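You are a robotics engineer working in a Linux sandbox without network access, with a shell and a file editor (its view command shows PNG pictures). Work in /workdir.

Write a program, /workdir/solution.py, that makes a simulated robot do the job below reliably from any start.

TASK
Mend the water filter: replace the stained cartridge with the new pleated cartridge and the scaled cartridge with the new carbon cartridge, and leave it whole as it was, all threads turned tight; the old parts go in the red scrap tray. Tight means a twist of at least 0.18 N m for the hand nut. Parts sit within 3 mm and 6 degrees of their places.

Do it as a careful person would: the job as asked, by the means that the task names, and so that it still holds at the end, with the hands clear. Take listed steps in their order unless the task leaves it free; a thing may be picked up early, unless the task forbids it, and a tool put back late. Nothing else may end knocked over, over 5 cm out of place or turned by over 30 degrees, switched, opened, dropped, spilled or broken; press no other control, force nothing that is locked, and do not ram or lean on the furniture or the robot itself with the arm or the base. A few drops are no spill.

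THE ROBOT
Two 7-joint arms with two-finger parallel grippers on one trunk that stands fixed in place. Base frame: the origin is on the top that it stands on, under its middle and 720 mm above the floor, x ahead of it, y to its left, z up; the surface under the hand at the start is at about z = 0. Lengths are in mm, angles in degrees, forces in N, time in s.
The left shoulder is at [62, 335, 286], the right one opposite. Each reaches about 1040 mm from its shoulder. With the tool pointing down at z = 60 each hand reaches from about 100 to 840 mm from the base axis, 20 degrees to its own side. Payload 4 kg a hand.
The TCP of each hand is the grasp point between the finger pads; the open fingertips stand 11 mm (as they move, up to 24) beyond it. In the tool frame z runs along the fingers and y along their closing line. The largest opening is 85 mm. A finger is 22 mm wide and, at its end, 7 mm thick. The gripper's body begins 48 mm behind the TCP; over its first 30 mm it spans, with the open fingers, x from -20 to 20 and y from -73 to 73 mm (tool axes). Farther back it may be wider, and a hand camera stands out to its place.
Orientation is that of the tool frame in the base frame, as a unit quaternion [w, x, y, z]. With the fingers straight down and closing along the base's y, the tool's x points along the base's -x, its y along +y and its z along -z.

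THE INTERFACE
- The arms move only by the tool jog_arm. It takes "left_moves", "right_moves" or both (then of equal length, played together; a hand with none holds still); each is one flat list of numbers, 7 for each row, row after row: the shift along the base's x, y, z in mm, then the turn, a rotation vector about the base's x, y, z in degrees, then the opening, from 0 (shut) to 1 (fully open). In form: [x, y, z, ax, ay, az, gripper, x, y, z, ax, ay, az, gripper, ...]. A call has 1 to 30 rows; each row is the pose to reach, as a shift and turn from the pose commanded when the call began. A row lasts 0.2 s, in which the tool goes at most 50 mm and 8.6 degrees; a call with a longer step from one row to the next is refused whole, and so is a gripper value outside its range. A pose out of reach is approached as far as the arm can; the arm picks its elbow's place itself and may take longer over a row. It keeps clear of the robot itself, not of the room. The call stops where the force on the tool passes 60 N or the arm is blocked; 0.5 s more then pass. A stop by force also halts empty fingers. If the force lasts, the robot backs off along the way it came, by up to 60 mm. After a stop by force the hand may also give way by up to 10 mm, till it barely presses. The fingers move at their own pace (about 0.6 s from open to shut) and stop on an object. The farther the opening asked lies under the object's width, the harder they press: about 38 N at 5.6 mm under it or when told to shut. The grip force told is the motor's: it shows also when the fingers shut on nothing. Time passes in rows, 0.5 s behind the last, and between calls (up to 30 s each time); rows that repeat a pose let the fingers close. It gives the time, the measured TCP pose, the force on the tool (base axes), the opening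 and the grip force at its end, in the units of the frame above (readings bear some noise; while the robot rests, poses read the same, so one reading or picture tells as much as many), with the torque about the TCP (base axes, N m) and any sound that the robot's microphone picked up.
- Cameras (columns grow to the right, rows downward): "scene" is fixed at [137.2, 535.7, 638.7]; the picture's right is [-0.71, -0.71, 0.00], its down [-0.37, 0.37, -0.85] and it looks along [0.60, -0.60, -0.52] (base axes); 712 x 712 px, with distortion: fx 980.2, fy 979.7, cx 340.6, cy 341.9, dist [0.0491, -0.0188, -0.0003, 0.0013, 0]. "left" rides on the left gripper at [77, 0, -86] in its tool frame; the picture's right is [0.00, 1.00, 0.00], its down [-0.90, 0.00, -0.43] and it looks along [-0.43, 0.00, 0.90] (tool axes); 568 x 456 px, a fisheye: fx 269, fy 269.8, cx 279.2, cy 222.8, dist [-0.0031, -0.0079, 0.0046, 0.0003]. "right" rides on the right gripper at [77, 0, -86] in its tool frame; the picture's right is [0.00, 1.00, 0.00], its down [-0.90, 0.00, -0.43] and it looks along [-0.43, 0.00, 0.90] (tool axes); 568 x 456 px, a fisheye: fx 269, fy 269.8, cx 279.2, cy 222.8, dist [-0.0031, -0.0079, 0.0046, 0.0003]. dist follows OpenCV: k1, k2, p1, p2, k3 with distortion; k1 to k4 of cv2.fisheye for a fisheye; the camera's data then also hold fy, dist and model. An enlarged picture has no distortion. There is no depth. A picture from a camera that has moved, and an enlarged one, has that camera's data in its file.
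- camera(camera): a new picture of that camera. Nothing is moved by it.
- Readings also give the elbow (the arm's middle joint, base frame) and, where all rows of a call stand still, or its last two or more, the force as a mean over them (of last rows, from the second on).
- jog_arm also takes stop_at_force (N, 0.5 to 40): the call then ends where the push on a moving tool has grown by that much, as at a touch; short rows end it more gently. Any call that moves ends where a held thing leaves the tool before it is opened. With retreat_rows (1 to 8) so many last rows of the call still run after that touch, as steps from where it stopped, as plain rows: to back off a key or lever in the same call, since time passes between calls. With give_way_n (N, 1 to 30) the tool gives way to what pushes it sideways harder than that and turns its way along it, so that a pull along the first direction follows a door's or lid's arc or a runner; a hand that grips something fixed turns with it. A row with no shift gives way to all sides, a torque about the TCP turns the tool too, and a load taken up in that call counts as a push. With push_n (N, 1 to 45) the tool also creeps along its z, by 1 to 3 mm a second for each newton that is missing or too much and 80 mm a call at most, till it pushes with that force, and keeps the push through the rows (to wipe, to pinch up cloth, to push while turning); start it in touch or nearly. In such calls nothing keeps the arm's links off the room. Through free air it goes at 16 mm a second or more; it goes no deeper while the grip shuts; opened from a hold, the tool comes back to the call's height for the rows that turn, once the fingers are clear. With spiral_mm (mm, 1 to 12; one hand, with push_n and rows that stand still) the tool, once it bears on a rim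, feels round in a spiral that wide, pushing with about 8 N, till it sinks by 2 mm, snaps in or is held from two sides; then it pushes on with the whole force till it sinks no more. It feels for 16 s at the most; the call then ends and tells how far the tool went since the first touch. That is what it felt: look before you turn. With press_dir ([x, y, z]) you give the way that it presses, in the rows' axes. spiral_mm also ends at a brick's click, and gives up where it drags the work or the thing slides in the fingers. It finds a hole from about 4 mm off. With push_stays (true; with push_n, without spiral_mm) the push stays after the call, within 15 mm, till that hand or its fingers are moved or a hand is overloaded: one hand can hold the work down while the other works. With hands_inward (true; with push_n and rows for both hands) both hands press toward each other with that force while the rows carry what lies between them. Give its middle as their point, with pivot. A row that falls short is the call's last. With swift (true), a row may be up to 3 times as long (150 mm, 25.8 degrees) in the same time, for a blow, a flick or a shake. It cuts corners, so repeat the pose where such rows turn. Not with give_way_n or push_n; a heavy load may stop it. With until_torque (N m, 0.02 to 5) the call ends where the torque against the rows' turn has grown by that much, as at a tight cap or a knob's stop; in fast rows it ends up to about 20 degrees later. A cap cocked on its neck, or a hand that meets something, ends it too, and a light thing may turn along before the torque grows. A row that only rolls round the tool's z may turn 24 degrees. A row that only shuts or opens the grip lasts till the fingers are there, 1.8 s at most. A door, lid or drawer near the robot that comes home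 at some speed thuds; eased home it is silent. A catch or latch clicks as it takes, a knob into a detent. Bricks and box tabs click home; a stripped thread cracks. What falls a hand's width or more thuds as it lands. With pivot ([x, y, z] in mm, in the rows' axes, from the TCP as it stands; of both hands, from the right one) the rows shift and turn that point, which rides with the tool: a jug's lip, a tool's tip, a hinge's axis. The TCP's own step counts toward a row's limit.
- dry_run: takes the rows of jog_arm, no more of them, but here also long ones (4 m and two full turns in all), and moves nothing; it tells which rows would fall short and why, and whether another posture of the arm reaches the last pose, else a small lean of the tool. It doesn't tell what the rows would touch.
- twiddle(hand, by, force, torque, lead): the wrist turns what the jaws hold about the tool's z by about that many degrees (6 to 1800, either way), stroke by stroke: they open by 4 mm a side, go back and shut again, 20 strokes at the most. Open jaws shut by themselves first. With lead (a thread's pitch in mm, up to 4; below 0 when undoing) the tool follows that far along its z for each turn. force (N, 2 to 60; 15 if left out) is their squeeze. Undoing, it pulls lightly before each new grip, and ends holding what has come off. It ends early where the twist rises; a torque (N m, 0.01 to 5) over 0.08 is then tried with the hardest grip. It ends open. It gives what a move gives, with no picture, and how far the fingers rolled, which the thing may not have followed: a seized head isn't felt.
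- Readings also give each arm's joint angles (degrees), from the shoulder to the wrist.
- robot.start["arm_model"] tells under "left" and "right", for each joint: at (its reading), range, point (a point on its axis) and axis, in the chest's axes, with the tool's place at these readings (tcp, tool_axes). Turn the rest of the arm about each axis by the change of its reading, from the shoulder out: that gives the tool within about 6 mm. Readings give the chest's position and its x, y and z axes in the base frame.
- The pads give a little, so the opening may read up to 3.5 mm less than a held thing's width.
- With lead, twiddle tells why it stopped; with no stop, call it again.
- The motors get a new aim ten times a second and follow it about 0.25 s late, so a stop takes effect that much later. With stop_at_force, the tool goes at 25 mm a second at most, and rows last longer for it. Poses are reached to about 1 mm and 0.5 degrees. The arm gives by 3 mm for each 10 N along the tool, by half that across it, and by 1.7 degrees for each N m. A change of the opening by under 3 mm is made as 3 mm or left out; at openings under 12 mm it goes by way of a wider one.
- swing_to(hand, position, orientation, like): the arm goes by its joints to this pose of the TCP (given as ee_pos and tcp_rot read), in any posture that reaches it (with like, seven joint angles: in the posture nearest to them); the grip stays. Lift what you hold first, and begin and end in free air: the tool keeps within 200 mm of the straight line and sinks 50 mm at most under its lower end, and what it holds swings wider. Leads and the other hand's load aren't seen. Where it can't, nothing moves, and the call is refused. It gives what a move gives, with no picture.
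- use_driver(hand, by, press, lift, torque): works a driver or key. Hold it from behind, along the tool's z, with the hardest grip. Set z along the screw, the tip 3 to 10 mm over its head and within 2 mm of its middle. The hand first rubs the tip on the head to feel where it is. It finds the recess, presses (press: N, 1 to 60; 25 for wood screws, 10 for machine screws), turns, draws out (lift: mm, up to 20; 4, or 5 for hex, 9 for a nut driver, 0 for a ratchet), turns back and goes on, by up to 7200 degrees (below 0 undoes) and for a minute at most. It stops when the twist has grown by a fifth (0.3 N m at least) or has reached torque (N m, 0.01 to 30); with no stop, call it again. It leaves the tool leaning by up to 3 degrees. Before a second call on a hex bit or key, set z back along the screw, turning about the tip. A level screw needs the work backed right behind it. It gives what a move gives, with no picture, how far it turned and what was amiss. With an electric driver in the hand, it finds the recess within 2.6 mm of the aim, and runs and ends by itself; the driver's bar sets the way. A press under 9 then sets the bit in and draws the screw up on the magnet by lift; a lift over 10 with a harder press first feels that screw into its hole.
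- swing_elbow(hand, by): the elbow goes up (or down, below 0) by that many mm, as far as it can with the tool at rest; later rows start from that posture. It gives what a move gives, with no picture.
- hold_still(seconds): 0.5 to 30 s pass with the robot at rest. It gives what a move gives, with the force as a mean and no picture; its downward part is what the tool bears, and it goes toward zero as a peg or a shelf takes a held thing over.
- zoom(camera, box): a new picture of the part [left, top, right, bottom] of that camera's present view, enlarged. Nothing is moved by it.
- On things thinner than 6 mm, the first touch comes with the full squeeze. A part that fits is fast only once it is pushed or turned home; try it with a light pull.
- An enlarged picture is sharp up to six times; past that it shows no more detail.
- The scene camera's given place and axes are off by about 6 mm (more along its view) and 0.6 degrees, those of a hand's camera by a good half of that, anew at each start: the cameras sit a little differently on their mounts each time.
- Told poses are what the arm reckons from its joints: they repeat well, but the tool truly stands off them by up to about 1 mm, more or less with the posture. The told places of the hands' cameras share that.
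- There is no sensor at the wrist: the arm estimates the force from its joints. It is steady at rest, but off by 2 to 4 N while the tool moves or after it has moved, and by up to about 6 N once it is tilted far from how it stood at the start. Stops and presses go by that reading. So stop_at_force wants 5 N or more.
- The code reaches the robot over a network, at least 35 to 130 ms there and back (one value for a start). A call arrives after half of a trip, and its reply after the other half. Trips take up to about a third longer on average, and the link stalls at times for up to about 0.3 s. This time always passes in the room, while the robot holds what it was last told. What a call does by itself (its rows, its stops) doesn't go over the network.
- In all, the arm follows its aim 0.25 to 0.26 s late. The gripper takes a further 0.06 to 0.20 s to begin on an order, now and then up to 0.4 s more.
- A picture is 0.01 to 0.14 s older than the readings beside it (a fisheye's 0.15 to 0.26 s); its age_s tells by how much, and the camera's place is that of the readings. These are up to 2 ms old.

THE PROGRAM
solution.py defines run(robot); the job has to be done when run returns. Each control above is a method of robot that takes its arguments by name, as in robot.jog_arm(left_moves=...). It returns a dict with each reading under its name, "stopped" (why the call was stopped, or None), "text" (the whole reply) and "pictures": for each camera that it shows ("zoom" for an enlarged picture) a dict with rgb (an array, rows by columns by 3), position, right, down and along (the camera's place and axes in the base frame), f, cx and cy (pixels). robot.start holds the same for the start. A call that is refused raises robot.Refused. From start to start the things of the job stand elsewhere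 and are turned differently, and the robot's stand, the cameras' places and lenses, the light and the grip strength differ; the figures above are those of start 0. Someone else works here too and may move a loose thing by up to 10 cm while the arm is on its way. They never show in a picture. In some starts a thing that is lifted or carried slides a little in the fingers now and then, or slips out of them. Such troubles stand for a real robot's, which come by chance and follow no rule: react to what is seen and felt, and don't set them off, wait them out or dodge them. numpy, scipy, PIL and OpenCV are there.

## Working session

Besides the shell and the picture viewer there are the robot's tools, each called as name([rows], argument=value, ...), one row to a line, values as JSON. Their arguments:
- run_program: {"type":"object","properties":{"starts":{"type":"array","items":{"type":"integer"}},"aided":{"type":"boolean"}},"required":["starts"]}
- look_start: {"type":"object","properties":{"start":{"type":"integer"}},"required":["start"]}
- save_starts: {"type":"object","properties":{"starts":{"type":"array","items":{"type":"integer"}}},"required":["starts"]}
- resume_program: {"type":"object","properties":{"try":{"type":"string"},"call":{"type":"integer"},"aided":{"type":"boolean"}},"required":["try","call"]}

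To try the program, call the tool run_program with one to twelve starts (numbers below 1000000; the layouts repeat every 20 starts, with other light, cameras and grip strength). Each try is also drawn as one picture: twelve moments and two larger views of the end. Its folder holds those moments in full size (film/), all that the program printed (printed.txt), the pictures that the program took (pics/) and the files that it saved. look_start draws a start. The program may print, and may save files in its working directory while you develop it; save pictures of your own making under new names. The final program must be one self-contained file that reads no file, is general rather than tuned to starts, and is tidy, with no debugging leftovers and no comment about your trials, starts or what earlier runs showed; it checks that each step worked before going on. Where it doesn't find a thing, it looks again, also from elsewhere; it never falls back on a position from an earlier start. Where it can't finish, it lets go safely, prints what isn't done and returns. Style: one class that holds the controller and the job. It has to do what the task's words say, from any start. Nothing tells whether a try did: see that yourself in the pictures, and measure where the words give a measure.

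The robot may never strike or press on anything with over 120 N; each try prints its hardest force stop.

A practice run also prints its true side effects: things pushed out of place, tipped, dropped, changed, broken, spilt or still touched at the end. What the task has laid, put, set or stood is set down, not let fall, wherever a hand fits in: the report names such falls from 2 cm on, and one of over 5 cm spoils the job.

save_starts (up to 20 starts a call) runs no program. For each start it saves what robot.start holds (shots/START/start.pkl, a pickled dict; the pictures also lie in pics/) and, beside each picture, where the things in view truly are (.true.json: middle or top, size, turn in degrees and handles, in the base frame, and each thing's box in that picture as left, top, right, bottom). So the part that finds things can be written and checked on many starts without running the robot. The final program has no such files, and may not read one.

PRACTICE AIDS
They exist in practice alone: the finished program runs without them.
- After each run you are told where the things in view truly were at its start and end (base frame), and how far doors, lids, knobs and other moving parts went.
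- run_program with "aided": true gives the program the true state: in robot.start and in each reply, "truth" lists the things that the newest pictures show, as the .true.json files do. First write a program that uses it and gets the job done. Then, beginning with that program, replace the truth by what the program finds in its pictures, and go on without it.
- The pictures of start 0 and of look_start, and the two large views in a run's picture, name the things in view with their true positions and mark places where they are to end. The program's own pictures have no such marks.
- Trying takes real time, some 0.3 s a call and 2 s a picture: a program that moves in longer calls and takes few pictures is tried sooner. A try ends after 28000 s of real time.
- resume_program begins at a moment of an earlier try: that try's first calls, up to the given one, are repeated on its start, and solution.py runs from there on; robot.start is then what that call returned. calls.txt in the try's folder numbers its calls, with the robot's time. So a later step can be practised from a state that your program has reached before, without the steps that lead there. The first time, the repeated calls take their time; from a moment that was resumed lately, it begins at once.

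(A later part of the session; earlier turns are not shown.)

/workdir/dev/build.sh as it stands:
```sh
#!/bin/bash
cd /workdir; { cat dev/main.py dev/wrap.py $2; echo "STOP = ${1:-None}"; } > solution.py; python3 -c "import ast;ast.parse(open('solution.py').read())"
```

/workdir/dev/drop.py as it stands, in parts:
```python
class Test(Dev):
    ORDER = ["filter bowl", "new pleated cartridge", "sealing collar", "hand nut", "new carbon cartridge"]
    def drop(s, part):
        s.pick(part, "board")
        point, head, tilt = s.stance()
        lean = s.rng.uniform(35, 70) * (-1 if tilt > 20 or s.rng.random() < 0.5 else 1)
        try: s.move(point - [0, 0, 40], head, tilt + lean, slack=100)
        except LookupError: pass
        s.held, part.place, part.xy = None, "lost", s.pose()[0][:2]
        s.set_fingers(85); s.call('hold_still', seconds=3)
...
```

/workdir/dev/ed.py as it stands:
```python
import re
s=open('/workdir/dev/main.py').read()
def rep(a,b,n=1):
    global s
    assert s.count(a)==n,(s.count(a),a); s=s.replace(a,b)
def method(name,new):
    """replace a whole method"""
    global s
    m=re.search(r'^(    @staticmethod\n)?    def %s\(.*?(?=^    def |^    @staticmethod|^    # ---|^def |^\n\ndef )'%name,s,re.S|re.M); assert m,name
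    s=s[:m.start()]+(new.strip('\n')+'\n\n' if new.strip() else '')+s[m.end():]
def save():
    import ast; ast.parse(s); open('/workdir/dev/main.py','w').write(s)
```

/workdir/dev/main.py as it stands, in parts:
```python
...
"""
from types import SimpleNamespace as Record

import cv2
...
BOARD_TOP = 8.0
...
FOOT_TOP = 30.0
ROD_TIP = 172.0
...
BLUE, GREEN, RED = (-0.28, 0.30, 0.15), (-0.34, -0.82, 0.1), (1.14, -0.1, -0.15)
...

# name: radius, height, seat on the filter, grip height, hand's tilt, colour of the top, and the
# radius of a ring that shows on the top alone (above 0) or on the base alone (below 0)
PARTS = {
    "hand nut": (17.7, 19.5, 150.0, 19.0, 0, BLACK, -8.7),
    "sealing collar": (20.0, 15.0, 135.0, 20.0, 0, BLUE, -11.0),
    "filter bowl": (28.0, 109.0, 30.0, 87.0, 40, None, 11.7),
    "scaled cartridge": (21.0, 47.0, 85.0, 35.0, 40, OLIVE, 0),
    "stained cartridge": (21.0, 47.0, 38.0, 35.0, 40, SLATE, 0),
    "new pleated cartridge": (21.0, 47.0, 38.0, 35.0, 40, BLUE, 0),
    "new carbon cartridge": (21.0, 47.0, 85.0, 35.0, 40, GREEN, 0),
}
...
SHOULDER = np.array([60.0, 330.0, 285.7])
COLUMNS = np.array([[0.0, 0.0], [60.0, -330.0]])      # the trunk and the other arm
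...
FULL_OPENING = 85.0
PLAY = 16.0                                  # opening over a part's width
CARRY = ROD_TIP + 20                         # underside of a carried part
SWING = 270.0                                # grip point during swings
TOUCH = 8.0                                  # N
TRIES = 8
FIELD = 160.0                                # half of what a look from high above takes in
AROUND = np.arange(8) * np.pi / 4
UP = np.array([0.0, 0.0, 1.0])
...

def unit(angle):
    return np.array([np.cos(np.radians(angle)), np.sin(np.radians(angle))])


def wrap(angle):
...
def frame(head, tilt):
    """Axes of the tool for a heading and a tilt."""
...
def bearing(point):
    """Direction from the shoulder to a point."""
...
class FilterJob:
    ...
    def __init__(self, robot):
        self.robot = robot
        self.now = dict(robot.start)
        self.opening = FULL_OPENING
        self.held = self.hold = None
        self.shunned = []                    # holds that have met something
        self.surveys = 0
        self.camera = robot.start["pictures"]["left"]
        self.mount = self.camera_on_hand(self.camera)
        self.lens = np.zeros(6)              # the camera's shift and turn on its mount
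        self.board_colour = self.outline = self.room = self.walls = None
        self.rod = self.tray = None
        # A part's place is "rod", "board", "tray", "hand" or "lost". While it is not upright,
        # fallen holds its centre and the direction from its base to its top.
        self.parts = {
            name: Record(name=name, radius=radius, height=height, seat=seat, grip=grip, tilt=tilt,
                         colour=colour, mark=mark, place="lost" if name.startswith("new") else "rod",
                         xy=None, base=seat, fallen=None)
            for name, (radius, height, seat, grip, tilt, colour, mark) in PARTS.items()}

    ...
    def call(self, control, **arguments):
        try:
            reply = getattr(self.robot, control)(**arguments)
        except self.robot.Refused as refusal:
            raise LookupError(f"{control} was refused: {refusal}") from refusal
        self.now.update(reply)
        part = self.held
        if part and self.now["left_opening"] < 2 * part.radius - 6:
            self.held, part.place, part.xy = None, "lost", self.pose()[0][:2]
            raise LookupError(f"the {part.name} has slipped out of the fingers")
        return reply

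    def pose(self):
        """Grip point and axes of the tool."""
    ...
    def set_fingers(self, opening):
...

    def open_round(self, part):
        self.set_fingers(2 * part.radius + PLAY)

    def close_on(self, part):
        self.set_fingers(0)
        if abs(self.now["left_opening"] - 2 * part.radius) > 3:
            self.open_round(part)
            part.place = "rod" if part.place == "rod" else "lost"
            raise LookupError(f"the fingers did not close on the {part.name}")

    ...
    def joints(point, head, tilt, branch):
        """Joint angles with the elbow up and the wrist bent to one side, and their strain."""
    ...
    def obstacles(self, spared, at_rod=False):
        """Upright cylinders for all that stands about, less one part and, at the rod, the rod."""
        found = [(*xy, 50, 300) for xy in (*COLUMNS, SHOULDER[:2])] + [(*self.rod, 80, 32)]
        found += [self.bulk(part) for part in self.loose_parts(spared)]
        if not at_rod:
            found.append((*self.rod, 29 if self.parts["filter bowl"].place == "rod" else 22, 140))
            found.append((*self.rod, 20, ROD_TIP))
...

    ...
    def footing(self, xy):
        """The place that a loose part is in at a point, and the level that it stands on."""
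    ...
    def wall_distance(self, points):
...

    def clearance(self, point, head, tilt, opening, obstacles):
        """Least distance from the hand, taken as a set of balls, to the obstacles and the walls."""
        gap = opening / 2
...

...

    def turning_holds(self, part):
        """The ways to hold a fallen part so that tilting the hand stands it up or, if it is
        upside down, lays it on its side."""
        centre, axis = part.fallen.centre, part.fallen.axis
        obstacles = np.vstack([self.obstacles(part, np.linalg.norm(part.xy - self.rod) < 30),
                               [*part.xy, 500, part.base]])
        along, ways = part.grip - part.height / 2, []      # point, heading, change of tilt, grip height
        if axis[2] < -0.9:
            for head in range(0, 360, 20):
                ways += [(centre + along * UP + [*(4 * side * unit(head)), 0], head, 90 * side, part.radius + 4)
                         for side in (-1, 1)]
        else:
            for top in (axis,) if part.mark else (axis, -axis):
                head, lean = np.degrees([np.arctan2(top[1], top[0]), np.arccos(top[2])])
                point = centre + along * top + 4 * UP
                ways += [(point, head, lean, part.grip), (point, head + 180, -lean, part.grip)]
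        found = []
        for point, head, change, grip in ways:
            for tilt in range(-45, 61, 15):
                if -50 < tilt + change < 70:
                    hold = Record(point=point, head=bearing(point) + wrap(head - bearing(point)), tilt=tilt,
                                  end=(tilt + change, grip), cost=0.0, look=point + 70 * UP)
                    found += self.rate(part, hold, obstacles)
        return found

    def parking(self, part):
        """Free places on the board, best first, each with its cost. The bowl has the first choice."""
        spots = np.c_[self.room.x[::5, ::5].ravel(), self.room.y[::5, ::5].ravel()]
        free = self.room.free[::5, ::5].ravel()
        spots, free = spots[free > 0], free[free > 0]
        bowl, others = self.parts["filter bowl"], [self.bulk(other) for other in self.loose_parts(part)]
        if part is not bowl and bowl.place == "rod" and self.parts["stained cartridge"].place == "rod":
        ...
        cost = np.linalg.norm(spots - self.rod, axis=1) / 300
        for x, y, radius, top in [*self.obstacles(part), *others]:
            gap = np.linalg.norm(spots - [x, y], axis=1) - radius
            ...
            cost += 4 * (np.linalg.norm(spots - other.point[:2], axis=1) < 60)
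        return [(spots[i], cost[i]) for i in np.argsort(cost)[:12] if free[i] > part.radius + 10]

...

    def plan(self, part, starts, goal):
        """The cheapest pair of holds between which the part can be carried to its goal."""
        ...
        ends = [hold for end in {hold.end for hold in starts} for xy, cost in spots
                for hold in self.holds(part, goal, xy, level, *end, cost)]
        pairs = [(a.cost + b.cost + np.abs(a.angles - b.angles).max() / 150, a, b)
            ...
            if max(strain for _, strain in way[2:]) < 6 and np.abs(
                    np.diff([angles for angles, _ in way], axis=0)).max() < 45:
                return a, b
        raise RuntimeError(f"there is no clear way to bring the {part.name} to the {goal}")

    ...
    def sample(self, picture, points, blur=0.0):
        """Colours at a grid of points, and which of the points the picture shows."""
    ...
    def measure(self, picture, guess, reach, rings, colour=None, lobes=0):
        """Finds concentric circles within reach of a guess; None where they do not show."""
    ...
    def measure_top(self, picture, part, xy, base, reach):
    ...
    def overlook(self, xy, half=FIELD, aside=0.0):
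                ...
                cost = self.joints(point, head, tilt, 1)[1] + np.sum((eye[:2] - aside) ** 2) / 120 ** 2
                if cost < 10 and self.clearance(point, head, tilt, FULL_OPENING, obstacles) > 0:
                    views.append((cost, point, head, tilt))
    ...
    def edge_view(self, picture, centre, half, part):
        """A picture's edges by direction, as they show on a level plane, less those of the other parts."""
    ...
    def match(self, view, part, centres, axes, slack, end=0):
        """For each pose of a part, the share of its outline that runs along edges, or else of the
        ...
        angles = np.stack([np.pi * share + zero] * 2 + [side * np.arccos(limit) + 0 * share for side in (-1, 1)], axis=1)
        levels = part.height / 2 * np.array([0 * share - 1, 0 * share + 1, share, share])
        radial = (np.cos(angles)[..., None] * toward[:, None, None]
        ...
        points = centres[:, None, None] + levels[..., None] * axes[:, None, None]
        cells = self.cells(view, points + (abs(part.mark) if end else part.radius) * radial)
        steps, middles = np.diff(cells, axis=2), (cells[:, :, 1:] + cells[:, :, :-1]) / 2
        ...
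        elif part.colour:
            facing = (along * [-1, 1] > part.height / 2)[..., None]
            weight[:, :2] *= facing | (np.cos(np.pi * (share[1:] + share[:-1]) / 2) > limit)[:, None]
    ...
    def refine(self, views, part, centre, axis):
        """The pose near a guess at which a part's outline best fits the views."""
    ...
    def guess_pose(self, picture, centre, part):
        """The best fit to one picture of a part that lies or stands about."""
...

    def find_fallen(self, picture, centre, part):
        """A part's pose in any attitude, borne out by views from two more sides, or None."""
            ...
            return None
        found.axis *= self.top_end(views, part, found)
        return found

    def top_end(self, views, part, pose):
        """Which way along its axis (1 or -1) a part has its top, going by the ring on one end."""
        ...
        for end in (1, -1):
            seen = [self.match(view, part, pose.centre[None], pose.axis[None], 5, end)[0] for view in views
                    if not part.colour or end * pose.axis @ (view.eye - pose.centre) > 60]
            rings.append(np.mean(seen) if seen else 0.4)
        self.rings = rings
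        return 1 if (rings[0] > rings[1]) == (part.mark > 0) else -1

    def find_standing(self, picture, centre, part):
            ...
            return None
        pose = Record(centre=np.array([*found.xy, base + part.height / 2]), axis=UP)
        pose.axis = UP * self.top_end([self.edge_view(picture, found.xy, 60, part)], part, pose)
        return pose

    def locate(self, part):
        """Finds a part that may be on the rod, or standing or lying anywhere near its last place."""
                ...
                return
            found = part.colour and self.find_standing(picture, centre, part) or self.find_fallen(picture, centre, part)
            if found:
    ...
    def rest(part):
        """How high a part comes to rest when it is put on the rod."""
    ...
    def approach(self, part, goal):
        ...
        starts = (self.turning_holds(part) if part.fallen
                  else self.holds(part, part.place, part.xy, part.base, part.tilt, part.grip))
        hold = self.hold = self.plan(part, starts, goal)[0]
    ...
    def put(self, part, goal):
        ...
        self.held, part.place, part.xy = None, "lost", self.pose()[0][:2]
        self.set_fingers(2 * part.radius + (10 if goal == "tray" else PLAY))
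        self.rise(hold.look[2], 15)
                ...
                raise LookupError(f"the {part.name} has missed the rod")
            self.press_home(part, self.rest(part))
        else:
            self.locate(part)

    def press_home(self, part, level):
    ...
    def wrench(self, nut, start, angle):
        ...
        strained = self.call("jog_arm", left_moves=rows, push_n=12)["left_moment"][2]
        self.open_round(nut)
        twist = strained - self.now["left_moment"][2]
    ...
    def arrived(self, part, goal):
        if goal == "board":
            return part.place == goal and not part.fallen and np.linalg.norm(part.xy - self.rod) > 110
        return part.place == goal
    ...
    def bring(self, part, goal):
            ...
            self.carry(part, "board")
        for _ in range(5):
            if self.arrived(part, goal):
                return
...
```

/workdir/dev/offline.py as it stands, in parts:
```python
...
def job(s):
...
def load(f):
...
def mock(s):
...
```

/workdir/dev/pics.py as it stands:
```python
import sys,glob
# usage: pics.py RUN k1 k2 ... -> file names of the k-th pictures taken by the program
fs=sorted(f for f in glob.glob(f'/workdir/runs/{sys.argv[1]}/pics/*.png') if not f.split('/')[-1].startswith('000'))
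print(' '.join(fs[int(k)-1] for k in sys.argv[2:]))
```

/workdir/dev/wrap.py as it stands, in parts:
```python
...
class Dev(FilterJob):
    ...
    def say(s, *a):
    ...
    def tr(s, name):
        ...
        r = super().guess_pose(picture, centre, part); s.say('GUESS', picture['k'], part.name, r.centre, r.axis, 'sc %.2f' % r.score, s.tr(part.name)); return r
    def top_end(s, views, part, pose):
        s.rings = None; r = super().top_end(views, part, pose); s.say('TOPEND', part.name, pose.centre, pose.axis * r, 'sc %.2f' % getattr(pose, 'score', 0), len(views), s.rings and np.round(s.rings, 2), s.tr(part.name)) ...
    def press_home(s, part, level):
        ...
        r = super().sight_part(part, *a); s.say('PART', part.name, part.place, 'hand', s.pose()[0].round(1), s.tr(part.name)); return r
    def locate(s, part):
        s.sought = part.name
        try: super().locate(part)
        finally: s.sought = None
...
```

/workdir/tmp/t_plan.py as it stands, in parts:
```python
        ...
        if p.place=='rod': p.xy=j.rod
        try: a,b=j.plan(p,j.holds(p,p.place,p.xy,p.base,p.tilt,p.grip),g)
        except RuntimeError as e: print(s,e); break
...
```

View /workdir/tmp/a.png

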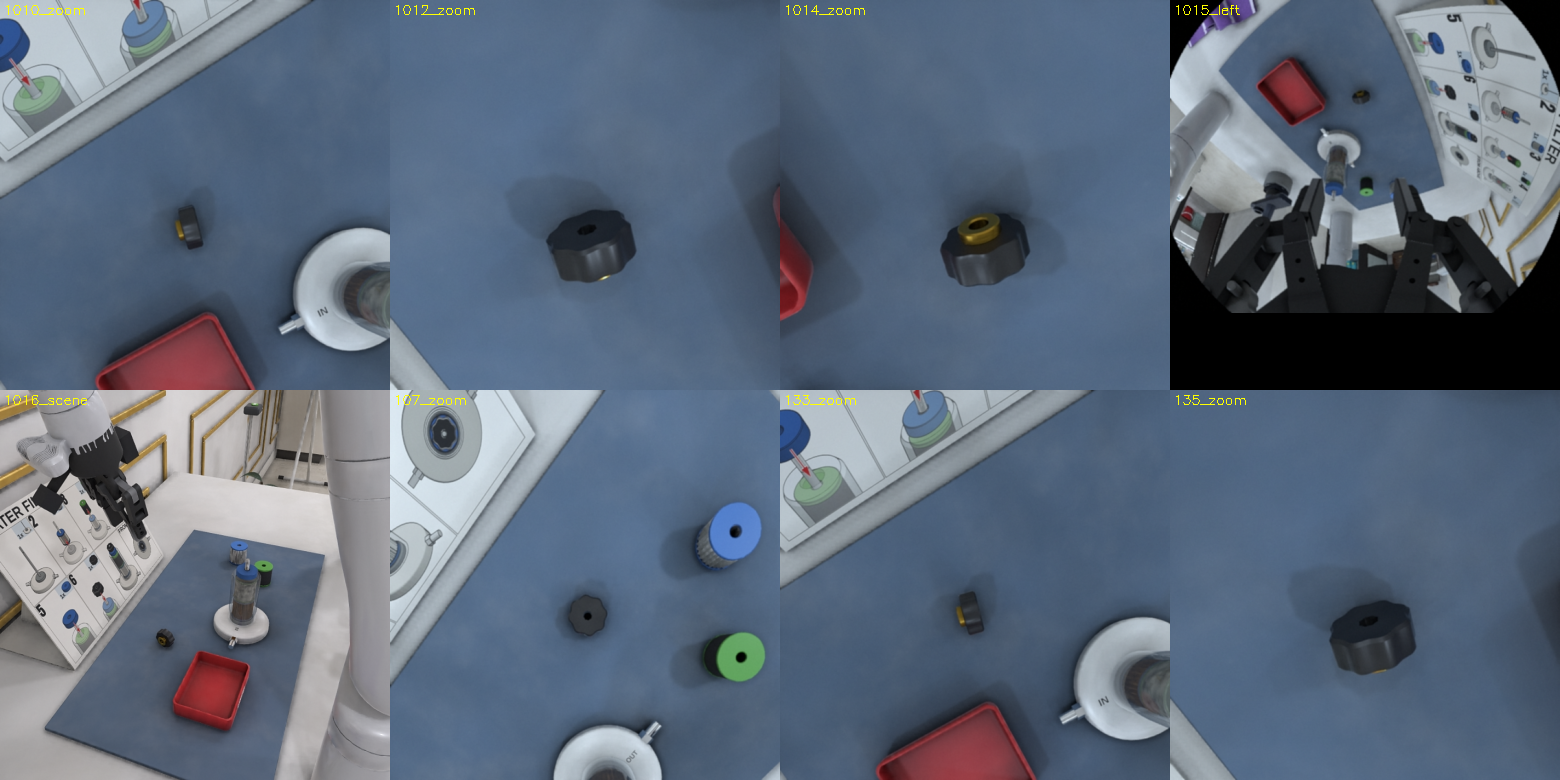

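```bash
cd /workdir && sed -i "s/^fs=sorted(\(.*\))$/fs=sorted((\1),key=lambda f:int(f.split('\/')[-1].split('_')[0]))/" dev/pics.py && cat >> dev/offline.py <<'E'
def files(d):
    return sorted((f for f in glob.glob(d+'/pics/*.png') if not f.split('/')[-1].startswith('000')),key=lambda f:int(f.split('/')[-1].split('_')[0]))
def episodes(d):
    """(job, part, [(picture, record)]) for each look and the side views that follow it"""
    s=int(d.split('start')[1]); fs=files(d); out=[]
    for r in pickle.load(open(d+'/log.pkl','rb')):
        if r['kind']!='overlook' or not r.get('sought'): continue
        if not r['args']:
            j=mock(s); vars(j).update(r['state'])
            for p in j.parts.values():
                for k,v in vars(job0.parts[p.name]).items():
                    if k not in ('place','xy','base','fallen','seat'): setattr(p,k,v)
            out.append((j,j.parts[r['sought']],[]))
        r['file']=fs[r['k']-1]; out[-1][2].append(r)
    return out
job0=job(0)
E
cat > tmp/t_ring.py <<'E'
import sys; sys.path.insert(0,'dev')
from offline import *
for d in sorted(glob.glob('runs/022_start*')):
  for j,part,R in episodes(d)[:8]:
    T=R[0]['T'][part.name]; P=[load(r['file']) for r in R]; xy=np.array(T['centre'][:2])
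    if T['tilt'] in (0,180):
        f=j.measure_top(P[0],part,xy,8,6); m=j.measure(P[0],f.xy,2,[(8.7,27.5)])
        v=j.edge_view(P[0],f.xy,60,part)
        print(d[-2:],'stand',T['tilt'],m and '%.2f r%.1f'%(m.score,m.radius),[round(j.match(v,part,np.array([[*f.xy,17.75]]),UP[None],sl,1)[0],2) for sl in (1,5)])
    elif len(R)==3:
        V=[j.edge_view(p,xy,120,part) for p in P]; a=np.array([*unit(T['yaw']+90),0]); f=j.refine(V,part,np.array(T['centre']),a)
        out=[]
        for end in (1,-1):
            for v,p in zip(V,P):
                if end*f.axis@(v.eye-f.centre)>60:
                    u=np.cross(f.axis,UP); pts=f.centre+end*9.75*f.axis+6.5*(np.outer(np.cos(AROUND),u)+np.outer(np.sin(AROUND),UP))
                    t=j.sample(p,pts[None])[0][0]-j.board_colour
                    out.append((end,round(j.match(v,part,f.centre[None],f.axis[None],1,end)[0],2),np.median(t,axis=0).round(2)))
        print(d[-2:],'lie',f.centre-T['centre'],'%.2f'%f.score,out)
E
python3 tmp/t_ring.py 2>&1 | sed 's/np.float64//g; s/array//g; s/, dtype=float32//g'
```

```text
t0 stand 0 None [(0.02), (0.52)]
t0 lie [ 1.65  1.6  -3.07] 0.60 [(1, (0.62), ([ 0.2 , -0.64, -0.61])), (-1, (0.39), ([ 0.02, -0.01, -1.12]))]
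t0 stand 0 None [(0.02), (0.54)]
t0 lie [ 1.12  0.7  -2.3 ] 0.55 [(1, (0.54), ([ 0.2 , -0.69, -0.78])), (-1, (0.4), ([ 0.02, -0.02, -1.13]))]
t0 stand 0 None [(0.01), (0.55)]
t0 lie [ 2.16  1.19 -3.04] 0.57 [(1, (0.62), ([ 0.19, -0.67, -0.76])), (-1, (0.42), ([ 0.02, -0.03, -1.08]))]
t0 stand 0 None [(0.02), (0.53)]
t0 lie [ 2.09  1.3  -2.44] 0.59 [(1, (0.63), ([ 0.2 , -0.67, -0.65])), (-1, (0.41), ([ 0.04, -0.01, -0.97]))]
t1 stand 0 None [(0.01), (0.49)]
t1 lie [-1.37 -1.75 -2.08] 0.48 [(1, (0.27), ([ 0.01, -0.03, -0.7 ])), (1, (0.51), ([ 0.02, -0.03, -0.87])), (-1, (0.49), ([ 0.28, -0.63, -0.52]))]
t1 stand 180 0.86 r8.8 [(0.89), (0.97)]
t1 lie [-0.93 -3.44 -3.4 ] 0.54 [(1, (0.5), ([ 0.02, -0.02, -0.73])), (1, (0.43), ([ 0.04, -0.04, -1.14])), (-1, (0.43), ([ 0.28, -0.89, -0.59]))]
t1 stand 0 None [(0.01), (0.5)]
t1 lie [ 0.04 -0.47  1.53] 0.47 [(1, (0.37), ([ 0.05, -0.02, -0.78])), (-1, (0.58), ([ 0.16, -0.33, -0.56]))]
t3 stand 0 None [(0.02), (0.55)]
t3 lie [-1.73 -2.41 -0.43] 0.57 [(1, (0.57), ([ 0.25, -0.76, -0.67])), (-1, (0.39), ([ 0.06, -0.03, -0.91]))]
t3 stand 0 None [(0.02), (0.53)]
t3 lie [-1.15 -1.59 -0.08] 0.56 [(1, (0.62), ([ 0.22, -0.72, -0.62])), (-1, (0.38), ([ 0.05, -0.03, -0.93]))]
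t3 stand 0 None [(0.02), (0.53)]
t3 lie [-1.92 -2.15 -0.75] 0.56 [(1, (0.54), ([ 0.26, -0.8 , -0.71])), (-1, (0.37), ([ 0.04, -0.04, -0.97]))]
t3 stand 0 None [(0.01), (0.52)]
t3 lie [-1.73 -1.63  0.09] 0.56 [(1, (0.6), ([ 0.24, -0.75, -0.66])), (-1, (0.39), ([ 0.05, -0.03, -0.96]))]
t5 stand 0 None [(0.01), (0.55)]
t5 lie [ 0.68 -2.96 -2.48] 0.55 [(1, (0.59), ([ 0.24, -0.72, -0.75])), (-1, (0.37), ([ 0.05, -0.05, -0.98]))]
t5 stand 0 None [(0.03), (0.54)]
t5 lie [ 0.5  -2.83 -2.17] 0.55 [(1, (0.61), ([ 0.23, -0.73, -0.8 ])), (-1, (0.41), ([ 0.07, -0.03, -1.01]))]
t5 stand 0 None [(0.02), (0.55)]
t5 stand 0 None [(0.02), (0.53)]
t5 lie [ 0.97 -2.53 -2.11] 0.56 [(1, (0.61), ([ 0.26, -0.7 , -0.7 ])), (-1, (0.38), ([ 0.08, -0.04, -1.03]))]
t5 stand 0 None [(0.02), (0.52)]
```

```bash
cd /workdir && cat > tmp/e.py <<'E'
exec(open('/workdir/dev/ed.py').read())
rep('''# name: radius, height, seat on the filter, grip height, hand's tilt, colour of the top, and the
# radius of a ring that shows on the top alone (above 0) or on the base alone (below 0)
''','''# name: radius, height, seat on the filter, grip height, hand's tilt, colour of the top, the radius
# of a ring that marks one end, and how far that juts out if it is a boss on the base
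''')
rep('BLACK, -8.7)','BLACK, 8.7, 5.0)'); rep('BLUE, -11.0)','BLUE, 11.0, 4.0)'); rep('None, 11.7)','None, 11.7, 0)')
s=s.replace('OLIVE, 0),','OLIVE, 0, 0),').replace('SLATE, 0),','SLATE, 0, 0),').replace('40, BLUE, 0),','40, BLUE, 0, 0),').replace('GREEN, 0),','GREEN, 0, 0),')
rep('''colour=colour, mark=mark, place="lost" if name.startswith("new") else "rod",
                         xy=None, base=seat, fallen=None)''','''colour=colour, mark=mark, boss=boss, xy=None, base=seat, fallen=None,
                         place="lost" if name.startswith("new") else "rod")''')
rep('tilt, colour, mark) in','tilt, colour, mark, boss) in')
rep('''        levels = part.height / 2 * np.array(''','''        half = (part.height - part.boss) / 2 + part.boss * abs(end)
        levels = half * np.array(''')
rep('(abs(part.mark) if end else','(part.mark if end else')
rep('(along * [-1, 1] > part.height / 2)','(along * [-1, 1] > half)')
rep('''        found.axis *= self.top_end(views, part, found)
''','''        found.axis *= self.top_end(views, part, found)
        found.centre -= part.boss / 2 * found.axis
''')
rep("pose.axis[None], 5, end)[0]","pose.axis[None], 1, end)[0]")
rep("rings.append(np.mean(seen) if seen else 0.4)","rings.append(np.mean(seen) if seen else 0.3)")
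rep("== (part.mark > 0) else -1","!= (part.boss > 0) else -1")
rep('''        pose = Record(centre=np.array([*found.xy, base + part.height / 2]), axis=UP)
        pose.axis = UP * self.top_end([self.edge_view(picture, found.xy, 60, part)], part, pose)
        return pose
''','''        boss = part.boss and self.measure(picture, found.xy, 3, [(part.mark, base + part.height)])
        return Record(centre=np.array([*found.xy, base + part.height / 2]), axis=-UP if boss else UP)
''')
save()
E
python3 tmp/e.py; cat > tmp/t_ring.py <<'E'
import sys; sys.path.insert(0,'dev')
from offline import *
for d in sorted(glob.glob('runs/022_start*')):
  for j,part,R in episodes(d)[:6]:
    T=R[0]['T'][part.name]; P=[load(r['file']) for r in R]; xy=np.array(T['centre'][:2])
    if len(R)==3:
        g=j.guess_pose(P[0],R[0]['centre'],part)
        V=[j.edge_view(p,xy,120,part) for p in P]; f=j.refine(V,part,g.centre,g.axis); e=j.top_end(V,part,f)
        print(d[-2:],'%.2f'%g.score,f.centre-2.5*e*f.axis-T['centre'],e*f.axis,'%.2f'%f.score,np.round(j.rings,2))
E
python3 tmp/t_ring.py; grep -n "HEARD\|op 0.0\|left the tool" runs/022_start5/log.txt | cut -c1-200; grep -B8 "^146 \|^191 " runs/022_start5/log.txt | sed 's/J \[[^]]*\]//; s/stopped in row.*T\[/stop T[/' | cut -c1-200 | head -24
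```

```text
t0 0.69 [ 0.98  0.73 -1.06] [ 0.78  0.63 -0.01] 0.69 [0.35 0.61]
t0 0.67 [0.54 0.21 0.06] [0.76 0.65 0.  ] 0.65 [0.39 0.58]
t0 0.64 [ 1.27  0.67 -0.98] [ 0.77  0.63 -0.02] 0.67 [0.41 0.6 ]
t1 0.63 [ 0.25 -0.88 -1.99] [-0.85 -0.52 -0.03] 0.60 [0.56 0.49]
t1 0.59 [-0.17 -0.16 -0.06] [-0.24 -0.97 -0.02] 0.64 [0.52 0.41]
t1 0.61 [-3.75 -2.86 -0.04] [0.81 0.58 0.04] 0.58 [0.49 0.53]
t3 0.64 [-1.49 -0.73  0.56] [-0.22 -0.98  0.01] 0.67 [0.59 0.41]
t3 0.67 [-0.82 -0.08  1.26] [-0.24 -0.97 -0.  ] 0.67 [0.58 0.36]
t3 0.64 [-1.61 -0.03  0.41] [-0.22 -0.98  0.  ] 0.68 [0.6  0.39]
t5 0.63 [ 0.92 -1.   -1.44] [-0.21 -0.98 -0.01] 0.66 [0.58 0.38]
t5 0.64 [ 0.72 -1.24 -0.73] [-0.21 -0.98  0.  ] 0.66 [0.61 0.33]
229:191    jog_arm  t578/672 [ 409.2 -126.7  211. ] h-120 t60.3 F [-1.9, -0.7, -3.3] Mz 0.43 op 0.0 J [ 22  46  -3  87 -62  73 130] stopped in row 9 (left hand): the held thing left the tool; the comm
299:252    jog_arm {'stop_at_force': 8.0} t740/801 [406.2 141.  104.5] h-104 t-29.9 F [0.5, 1.6, 1.0] Mz 0.11 op 0.0 J [ 67  40  29 102  10  56  56] stopped in row 12 (left hand): the held thing left 
138    swing_to  t444/548 [ 409.6 -125.6  270.3] h-120 t60.0 F [-1.4, -0.3, -2.2] Mz 0.29 op 52.0    
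139    jog_arm {'stop_at_force': 8.0} t452/552 [ 409.5 -125.    97.1] h-120 t59.7 F [-2.8, 0.3, -3.8] Mz 0.75 op 52.0    
140    jog_arm  t453/553 [ 409.5 -125.2   86.9] h-120 t60.4 F [-1.3, -0.5, -3.5] Mz 0.4 op 52.0    
141    jog_arm {'stop_at_force': 8.0} t456/555 [ 409.2 -124.6   26.5] h-120 t60.2 F [-3.0, -0.8, -2.8] Mz 0.59 op 52.0    
142    jog_arm  t457/556 [ 410.9 -124.9   27.8] h-120 t60.2 F [-2.9, -1.3, -2.1] Mz 0.67 op 52.0    
143    jog_arm  t458/557 [ 409.8 -125.3   26.5] h-120 t59.7 F [-2.7, -0.8, -3.3] Mz 0.63 op 52.0    
144    jog_arm  t459/558 [ 409.7 -125.3   26.7] h-120 t60.0 F [-2.1, -0.5, -2.3] Mz 0.69 op 35.2    
145    jog_arm  t462/561 [ 409.4 -125.1  211.3] h-120 t60.2 F [-2.0, -0.3, -3.2] Mz 0.6 op 35.2    T[407.0, -128.0] z[191.0, 212.0] tilt1 yaw-75.0
146    jog_arm  t465/567 [406.9 141.2 210.5] h-103 t-30.3 F [1.1, 1.8, 0.6] Mz 0.03 op 34.8    T[408.0, 148.0] z[183.0, 234.0] tilt89 yaw-14.0
--
183 SEARCH 19 55.2 [286.42  37.81] sc 0.76
184    jog_arm  t558/657 [272.7 127.4 299.6] h-82 t9.9 F [-0.4, -0.2, -0.7] Mz 0.16 op 51.6    
185    swing_to  t562/660 [ 408.9 -126.8  269.8] h-120 t59.9 F [-2.3, 0.3, -1.6] Mz 0.5 op 51.6    
186    jog_arm {'stop_at_force': 8.0} t570/665 [ 409.  -126.7   96.7] h-120 t60.0 F [-2.7, -0.6, -4.0] Mz 0.49 op 51.6    
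187    jog_arm  t571/666 [ 408.7 -126.5   87.3] h-120 t59.6 F [-2.3, -1.0, -3.1] Mz 0.52 op 51.6    
188    jog_arm {'stop_at_force': 8.0} t574/668 [ 408.5 -127.    26.9] h-120 t59.6 F [-2.6, -0.5, -2.3] Mz 0.73 op 51.6    
189    jog_arm  t575/668 [ 409.2 -126.5   27.2] h-120 t60.4 F [-2.8, -1.1, -3.1] Mz 0.82 op 51.6    
190    jog_arm  t576/669 [ 409.4 -126.5   27.4] h-120 t60.4 F [-2.5, -1.0, -3.0] Mz 0.87 op 35.2    
191    jog_arm  t578/672 [ 409.2 -126.7  211. ] h-120 t60.3 F [-1.9, -0.7, -3.3] Mz 0.43 op 0.0  stop T[407.0, -130.0] z[5.0, 34.0] tilt12 yaw-75.0
191 RECOVER
```

```bash
cd /workdir && for s in 0 1 5; do grep "LOCATED" runs/022_start$s/log.txt | tail -1 | cut -c1-200; done; cat > tmp/t_turn.py <<'E'
import sys; sys.path.insert(0,'dev')
from offline import *
rng=np.random.default_rng(0)
for s in (0,5):
  for name in ('hand nut','sealing collar','filter bowl','new pleated cartridge'):
    bad=[]; n=0; t=time.time()
    for k in range(16):
        j=mock(s)
        for nm in ('hand nut','sealing collar','filter bowl'):
            p=j.parts[nm]; p.xy=j.parking(p)[0][0]; p.place='board'; p.base=8.
        p=j.parts[name]; p.place='lost'; home=p.xy
        while 1:
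            p.xy=home+rng.normal(size=2)*60
            O=j.obstacles(p)
            if (np.linalg.norm(O[:,:2]-p.xy,axis=1)-O[:,2]).min()>max(p.radius,p.height/2)+5 and j.wall_distance(np.array([*p.xy,20]))>30: break
        p.place,p.base=j.footing(p.xy)
        if k%4==0 and p.mark: p.fallen=Record(centre=np.array([*p.xy,p.base+p.height/2]),axis=-UP)
        else: p.fallen=Record(centre=np.array([*p.xy,p.base+p.radius]),axis=np.array([*unit(rng.uniform(0,360)),0]))
        st=j.turning_holds(p)
        try: j.plan(p,st,'board')
        except RuntimeError: bad.append((p.xy.astype(int).tolist(),p.fallen.axis.round(1).tolist(),len(st)))
    print(s,name,'%.1fs'%((time.time()-t)/16),len(bad),bad)
E
python3 tmp/t_turn.py
```

```text
571 LOCATED hand nut board [ 416.68 -118.18] 8.0 [0.7  0.71 0.04] T[415.0, -120.0] z[3.0, 49.0] tilt90 yaw-50.0
203 LOCATED hand nut board [515.89  98.45] 8.0 [ 0.91  0.4  -0.15] T[518.0, 101.0] z[2.0, 50.0] tilt90 yaw123.0
287 LOCATED hand nut board [ 402.11 -133.6 ] 8.0 [-0.59 -0.77 -0.24] T[400.0, -136.0] z[3.0, 47.0] tilt90 yaw142.0
0 hand nut 0.2s 10 [([504, -77], [0.4, -0.9, 0.0], 0), ([522, -126], [0.9, -0.4, 0.0], 0), ([428, -81], [0.6, -0.8, 0.0], 0), ([490, -21], [1.0, 0.2, 0.0], 0), ([547, -123], [-0.6, -0.8, 0.0], 0), ([421, -139], [-0.4, -0.9, 0.0], 0), ([479, -144], [-0.8, 0.6, 0.0], 2), ([456, -51], [-1.0, -0.2, 0.0], 0), ([458, -36], [-0.6, 0.8, 0.0], 0), ([546, -37], [-0.8, 0.6, 0.0], 0)]
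0 sealing collar 0.3s 7 [([463, 119], [-1.0, 0.3, 0.0], 0), ([470, 200], [-0.9, -0.5, 0.0], 0), ([582, 156], [1.0, -0.3, 0.0], 0), ([501, 152], [0.0, -1.0, 0.0], 0), ([575, 173], [0.9, -0.4, 0.0], 0), ([496, 110], [1.0, -0.2, 0.0], 0), ([547, 91], [-1.0, -0.1, 0.0], 0)]
0 filter bowl 0.4s 4 [([284, 33], [-0.2, 1.0, 0.0], 0), ([345, 158], [-0.7, 0.7, 0.0], 0), ([419, 116], [-0.8, 0.6, 0.0], 0), ([328, 64], [-0.1, 1.0, 0.0], 0)]
0 new pleated cartridge 0.2s 6 [([410, 123], [-0.4, 0.9, 0.0], 0), ([411, 86], [0.0, 1.0, 0.0], 0), ([485, 12], [-0.2, -1.0, 0.0], 0), ([471, 107], [-0.8, 0.6, 0.0], 0), ([469, 106], [-1.0, 0.2, 0.0], 0), ([424, -45], [1.0, -0.2, 0.0], 0)]
5 hand nut 0.2s 7 [([332, -56], [-0.0, -0.0, -1.0], 0), ([415, -118], [-0.6, 0.8, 0.0], 0), ([359, -149], [1.0, -0.2, 0.0], 0), ([361, -146], [0.7, -0.8, 0.0], 0), ([433, -91], [0.1, -1.0, 0.0], 0), ([367, -25], [-0.9, -0.5, 0.0], 0), ([451, -126], [0.8, -0.6, 0.0], 0)]
5 sealing collar 0.3s 4 [([444, 174], [1.0, -0.0, 0.0], 0), ([421, 139], [-0.9, 0.4, 0.0], 0), ([410, 123], [-0.9, -0.3, 0.0], 0), ([391, 55], [-0.3, -0.9, 0.0], 0)]
5 filter bowl 0.2s 11 [([158, -85], [-0.0, 1.0, 0.0], 0), ([188, -160], [-0.9, -0.5, 0.0], 0), ([188, -223], [-0.0, -1.0, 0.0], 0), ([145, -210], [0.6, -0.8, 0.0], 0), ([122, -225], [0.0, -1.0, 0.0], 0), ([163, -203], [0.4, -0.9, 0.0], 0), ([182, -186], [0.9, -0.4, 0.0], 0), ([242, -168], [-0.4, 0.9, 0.0], 0), ([145, -152], [0.5, -0.9, 0.0], 0), ([220, -170], [-0.6, 0.8, 0.0], 0), ([191, -352], [0.2, -1.0, 0.0], 0)]
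5 new pleated cartridge 0.1s 12 [([376, -25], [-0.9, -0.5, 0.0], 0), ([224, -99], [0.1, 1.0, 0.0], 0), ([325, -99], [0.5, -0.8, 0.0], 0), ([289, -122], [-0.2, -1.0, 0.0], 0), ([356, -43], [-0.7, 0.7, 0.0], 0), ([260, -83], [0.5, 0.9, 0.0], 0), ([291, -71], [1.0, 0.3, 0.0], 0), ([343, -96], [0.2, -1.0, 0.0], 0), ([363, -95], [0.4, -0.9, 0.0], 0), ([357, -70], [0.4, -0.9, 0.0], 0), ([285, -107], [-0.2, 1.0, 0.0], 0), ([377, -113], [-0.8, 0.7, 0.0], 0)]
```

```bash
cd /workdir && cat > tmp/e.py <<'E'
exec(open('/workdir/dev/ed.py').read())
rep('''        found = [(*xy, 50, 300) for xy in (*COLUMNS, SHOULDER[:2])] + [(*self.rod, 80, 32)]
''','''        side = max(self.outline[1] - self.outline[[0, 2]], key=np.linalg.norm)      # the foot's ports lie along it
        found = [(*xy, 50, 300) for xy in (*COLUMNS, SHOULDER[:2])] + [(*self.rod, 58, FOOT_TOP)]
        found += [(*(self.rod + out * side / np.linalg.norm(side)), 14, FOOT_TOP) for out in (-68, 68)]
''')
method('clearance','''
    @staticmethod
    def hand(point, head, tilt, opening):
        """The hand as a set of balls: their centres and radii."""
        gap = opening / 2
        balls = [(x, side * (gap + 4), z, 5) for x in (-7, 7) for side in (-1, 1) for z in (9, -5, -20)]
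        balls += [(0, side * (gap + out), z, size) for side in (-1, 1)
                  for out, z, size in ((12, -35, 14), (17, -55, 18))]
        balls += [(0, side * 40, -80, 25) for side in (-1, 1)]
        balls += [(0, 0, z, 47) for z in range(-115, -330, -40)]
        balls = np.array(balls + [(80, 0, -103, 22), (55, 0, -173, 38), (-50, 0, -133, 32)])
        return point + balls[:, :3] @ frame(head, tilt).T, balls[:, 3]

    def clearance(self, centres, radii, obstacles):
        """Least distance from a set of balls to the obstacles and the walls."""
        aside = np.linalg.norm(centres[:, None, :2] - obstacles[:, :2], axis=2) - obstacles[:, 2]
        above = centres[:, 2:] - obstacles[:, 3]
        apart = np.hypot(np.maximum(aside, 0), np.maximum(above, 0)).min(axis=1)
        return np.min(np.minimum(apart, self.wall_distance(centres)) - radii)
''')
rep('self.clearance(point, head, tilt, FULL_OPENING, obstacles) > 0','self.clearance(*self.hand(point, head, tilt, FULL_OPENING), obstacles) > 0')
method('rate','''
    def rate(self, part, hold, base, obstacles):
        """A hold over a level with each posture of the wrist that suits it, and what that costs."""
        centres, radii = self.hand(hold.point, hold.head, hold.tilt, hold.end.width + PLAY)
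        if np.min(centres[:, 2] - radii) < base + 1:
            return
        room = min(self.clearance(centres + shift, radii, obstacles) for shift in (0, hold.look - hold.point))
        cost = hold.cost + (7 / max(room, 2)) ** 2
        cost += 4 * sum(np.linalg.norm(other.point - hold.point) < 30 and abs(other.head - hold.head) < 40
                        for other in self.shunned)
        for branch in (1, -1) if room > 1 else ():
            strain = max(self.joints(p, hold.head, hold.tilt, branch)[1] for p in (
                hold.point, np.array([*hold.point[:2], CARRY + part.grip]), np.array([*hold.look[:2], SWING])))
            if np.isfinite(strain):
                yield Record(**{**vars(hold), "cost": cost + strain}, branch=branch,
                             angles=self.joints(hold.point, hold.head, hold.tilt, branch)[0])
''')
method('holds','''
    def holds(self, part, place, xy, base, end, cost=0.0):
        """The ways to hold a part at a point. From a hold's look point the camera is over the
        part, with the fingers clear of it."""
        obstacles = self.obstacles(part, place == "rod")
        top = max(base + part.height, ROD_TIP * (place == "rod"))
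        found = []
        for head in bearing(xy) + np.arange(-150, 151, 15):
            hold = Record(point=np.array([*xy, base + end.grip]), head=head, tilt=end.tilt, end=end, cost=cost,
                          look=np.array([*(xy - (0 if end.tilt else 70) * unit(head)), top + 40]))
            found += self.rate(part, hold, base, obstacles)
        return found
''')
method('turning_holds','''
    def turning_holds(self, part):
        """The ways to hold a fallen part so that tilting the hand stands it up or, if it is upside
        down, lays it on its side; and, at a high cost, those that only take it out into the open."""
        centre, axis = part.fallen.centre, part.fallen.axis
        along, across, lying = part.grip - part.height / 2, 2 * part.radius, part.radius + 4
        ways = []      # point, heading, change of tilt, grip height at the end, width, cost
        if axis[2] < -0.9:
            for head in range(0, 360, 20):
                ways.append((centre + along * UP, head, 0, part.grip, across, DETOUR))
                ways += [(centre + along * UP + [*(4 * side * unit(head)), 0], head, 90 * side, lying, across, 0)
                         for side in (-1, 1)]
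        else:
            for top in (axis,) if part.mark else (axis, -axis):
                head, lean = np.degrees([np.arctan2(top[1], top[0]), np.arccos(top[2])])
                for turn, side in ((0, 1), (180, -1)):
                    ways.append((centre + along * top + 4 * UP, head + turn, side * lean, part.grip, across, 0))
            for turn, side in ((0, 1), (180, -1)):
                ways.append((centre + 4 * UP, head + turn, side * (lean - 90), lying, across, DETOUR))
                if part.height < FULL_OPENING - PLAY:
                    ways.append((centre + 4 * UP, head + turn + 90, 0, lying, part.height, DETOUR + 2))
        obstacles, found = self.obstacles(part, np.linalg.norm(part.xy - self.rod) < 30), []
        for point, head, change, grip, width, cost in ways:
            for tilt in range(-45, 61, 15):
                top = np.round(axis @ frame(head, tilt), 3) if grip == lying or not change else None
                hold = Record(point=point, head=bearing(point) + wrap(head - bearing(point)), tilt=tilt, cost=cost,
                              look=point + 70 * UP, end=Grip(tilt + change, grip, width, top is not None and tuple(top)))
                if abs(hold.end.tilt) < 95:
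                    found += self.rate(part, hold, part.base, obstacles)
        return found
''')
rep('''for hold in self.holds(part, goal, xy, level, *end, cost)]''','''for hold in self.holds(part, goal, xy, level, end, cost)]''')
rep('''                    np.diff([angles for angles, _ in way], axis=0)).max() < 45:
                return a, b
''','''                    np.diff([angles for angles, _ in way], axis=0)).max() < 45 and self.leads_on(part, b):
                return a, b
''')
rep('''    def plan(self, part, starts, goal):''','''    def leads_on(self, part, hold):
        """Whether a part that is put down with this hold is upright, or can well be turned further."""
        if not hold.end.axis:
            return True
        axis = frame(hold.head, hold.tilt) @ hold.end.axis
        centre = np.array([*hold.point[:2], BOARD_TOP + (part.radius if axis[2] > -0.9 else part.height / 2)])
        was = part.xy, part.base, part.fallen
        part.xy, part.base, part.fallen = centre[:2], BOARD_TOP, Record(centre=centre, axis=axis)
        onward = self.turning_holds(part)
        part.xy, part.base, part.fallen = was
        return any(hold.cost < 3 for hold in onward)

    def plan(self, part, starts, goal):''')
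rep('''from types import SimpleNamespace as Record
''','''from collections import namedtuple
from types import SimpleNamespace as Record
''')
rep('''

def unit(angle):''','''
# How a part is to be put down: the hand's tilt, the grip point's height, the width between the
# pads and, unless the part will then be upright, its axis in the tool's frame.
Grip = namedtuple("Grip", "tilt grip width axis")


def unit(angle):''')
rep('''TRIES = 8
''','''TRIES = 8
DETOUR = 8.0                                 # the cost of one more carry
''')
rep('''self.holds(part, part.place, part.xy, part.base, part.tilt, part.grip))''','''self.holds(part, part.place, part.xy, part.base, Grip(part.tilt, part.grip, 2 * part.radius, False)))''')
rep('self.now["left_opening"] < 2 * part.radius - 6','self.now["left_opening"] < self.hold.end.width - 6')
method('open_round','''
    def open_round(self, play=PLAY):
        self.set_fingers(self.hold.end.width + play)
''')
s=s.replace('self.open_round(part)','self.open_round()').replace('self.open_round(nut)','self.open_round()')
rep('abs(self.now["left_opening"] - 2 * part.radius) > 3','abs(self.now["left_opening"] - self.hold.end.width) > 3')
rep('self.set_fingers(2 * part.radius + (10 if goal == "tray" else PLAY))','self.open_round(10 if goal == "tray" else PLAY)')
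rep('''            self.press_home(part, self.rest(part))
        else:
            self.locate(part)
''','''            self.press_home(part, self.rest(part))
        else:
            self.locate(part, frame(hold.head, hold.tilt) @ hold.end.axis if hold.end.axis else UP)
''')
rep('def locate(self, part):','def locate(self, part, expected=0 * UP):')
rep('or self.find_fallen(picture, centre, part)','or self.find_fallen(picture, centre, part, expected)')
rep('def find_fallen(self, picture, centre, part):','def find_fallen(self, picture, centre, part, expected):')
rep('''        found.axis *= self.top_end(views, part, found)
''','''        agreement = found.axis @ expected
        found.axis *= np.sign(agreement) if abs(agreement) > 0.8 else self.top_end(views, part, found)
''')
rep('''        for _ in range(5):
            if self.arrived''','''        for _ in range(7):
            if self.arrived''')
save()
s=open('/workdir/dev/wrap.py').read()
rep("def locate(s, part):","def locate(s, part, *a):"); rep("try: super().locate(part)","try: super().locate(part, *a)")
rep("    def top_end(","""    def find_fallen(s, picture, centre, part, e):
        r = super().find_fallen(picture, centre, part, e)
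        if r: s.say('FALLEN', part.name, r.centre, r.axis, 'sc %.2f' % r.score, s.tr(part.name))
        return r
    def top_end(""")
open('/workdir/dev/wrap.py','w').write(s)
E
python3 tmp/e.py; sed -i 's/p.base,p.tilt,p.grip),g)/p.base,Grip(p.tilt,p.grip,2*p.radius,False)),g)/' tmp/t_plan.py; sed -i "s/try: j.plan(p,st,'board')/try: a,b=j.plan(p,st,'board'); n+=a.cost>=8/; s/len(bad),bad)/'detours',n,'bad',len(bad),bad)/" tmp/t_turn.py; python3 tmp/t_turn.py; python3 tmp/t_plan.py | cut -c1-150 | head -8
```

```text
0 hand nut 2.1s detours 10 bad 0 []
0 sealing collar 2.5s detours 9 bad 0 []
0 filter bowl 1.9s detours 2 bad 0 []
0 new pleated cartridge 2.0s detours 6 bad 0 []
5 hand nut 2.5s detours 9 bad 0 []
5 sealing collar 2.8s detours 6 bad 0 []
5 filter bowl 1.5s detours 4 bad 0 []
5 new pleated cartridge 1.4s detours 13 bad 0 []
0 1.2 2.1 3.1 1.8 3.6 1.6 1.5 0.6 0.9 0.9 new [[500, 25], [431, 6]] park [[451, -99], [541, 96], [721, 96]] 0.8s
1 1.7 1.7 3.8 1.8 2.8 1.3 1.6 1.6 0.9 0.9 new [[502, -4], [402, -26]] park [[436, -114], [511, 96], [406, 81]] 0.8s
2 1.7 2.4 2.9 1.8 2.8 2.6 1.9 1.4 0.9 0.9 new [[401, -42], [337, -24]] park [[496, -69], [571, 96], [451, 66]] 0.8s
3 0.9 1.1 2.9 3.5 4.1 1.6 1.5 1.8 0.3 0.3 new [[356, -196], [280, -130]] park [[406, -69], [421, 111], [226, -234]] 0.9s
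4 1.4 2.7 3.1 1.8 3.6 1.8 1.7 0.6 0.9 0.9 new [[354, -46], [420, 25]] park [[466, -84], [361, 81], [721, 96]] 0.8s
5 0.9 1.1 3.5 3.5 4.1 1.8 1.8 1.5 0.3 0.3 new [[293, -90], [276, -264]] park [[406, -69], [421, 111], [211, -159]] 0.9s
6 1.5 2.1 4.1 1.8 2.8 1.5 1.6 1.6 0.9 0.9 new [[500, 25], [403, -20]] park [[451, -99], [541, 96], [421, 81]] 0.9s
7 1.5 2.1 4.1 1.8 2.8 1.5 1.6 1.6 0.9 0.9 new [[500, 25], [411, -17]] park [[451, -99], [541, 96], [421, 81]] 0.9s
```

```bash
cd /workdir && cat > tmp/e.py <<'E'
exec(open('/workdir/dev/ed.py').read())
rep("in [*self.obstacles(part), *others]:","in [*self.obstacles(part), *others, (*self.rod, 80, FOOT_TOP)]:")
rep("for i in np.argsort(cost)[:12] if free[i] > part.radius + 10]","for i in np.argsort(cost)[:12] if free[i] > part.radius + 15]")
rep("np.linalg.norm(part.xy - self.rod) > 110","np.linalg.norm(part.xy - self.rod) > 100")
save()
s=open('/workdir/dev/drop.py').read()
rep("    def drop(s, part):\n","""    limit = 170
    def carry(s, *a):
        if s.n > s.limit: raise RuntimeError('too many calls')
        super().carry(*a)
    def drop(s, part):
        s.limit = s.n + 120
""")
open('/workdir/dev/drop.py','w').write(s)
E
python3 tmp/e.py; python3 tmp/t_plan.py | cut -c1-150 | awk 'NR%3==1'; dev/build.sh None dev/drop.py
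```

```text
0 1.2 2.2 4.4 1.8 2.8 1.6 1.6 1.5 0.9 0.9 new [[500, 25], [431, 6]] park [[451, -99], [541, 96], [451, 96]] 0.9s
3 1.0 1.1 2.9 3.5 4.1 1.6 1.5 1.8 0.4 0.3 new [[356, -196], [280, -130]] park [[406, -69], [406, 141], [226, -234]] 1.0s
6 1.5 2.2 4.1 1.8 2.8 1.5 1.6 1.6 0.9 0.9 new [[500, 25], [403, -20]] park [[451, -99], [541, 96], [421, 81]] 0.8s
9 1.0 1.1 3.4 3.5 4.1 1.5 1.8 1.5 0.4 0.3 new [[309, -113], [298, -216]] park [[406, -69], [406, 141], [211, -159]] 0.9s
12 1.1 1.6 3.8 1.7 2.4 1.8 1.6 2.2 0.3 0.3 new [[324, -47], [418, -4]] park [[436, -99], [406, 96], [271, 81]] 0.9s
15 1.0 1.1 2.7 3.5 4.1 1.5 1.7 1.8 0.4 0.3 new [[367, -192], [284, -96]] park [[406, -69], [406, 141], [241, -234]] 0.9s
18 1.0 1.1 3.7 3.5 4.1 1.6 1.8 1.7 0.4 0.3 new [[295, -166], [304, -236]] park [[406, -84], [406, 141], [211, -114]] 1.0s
```

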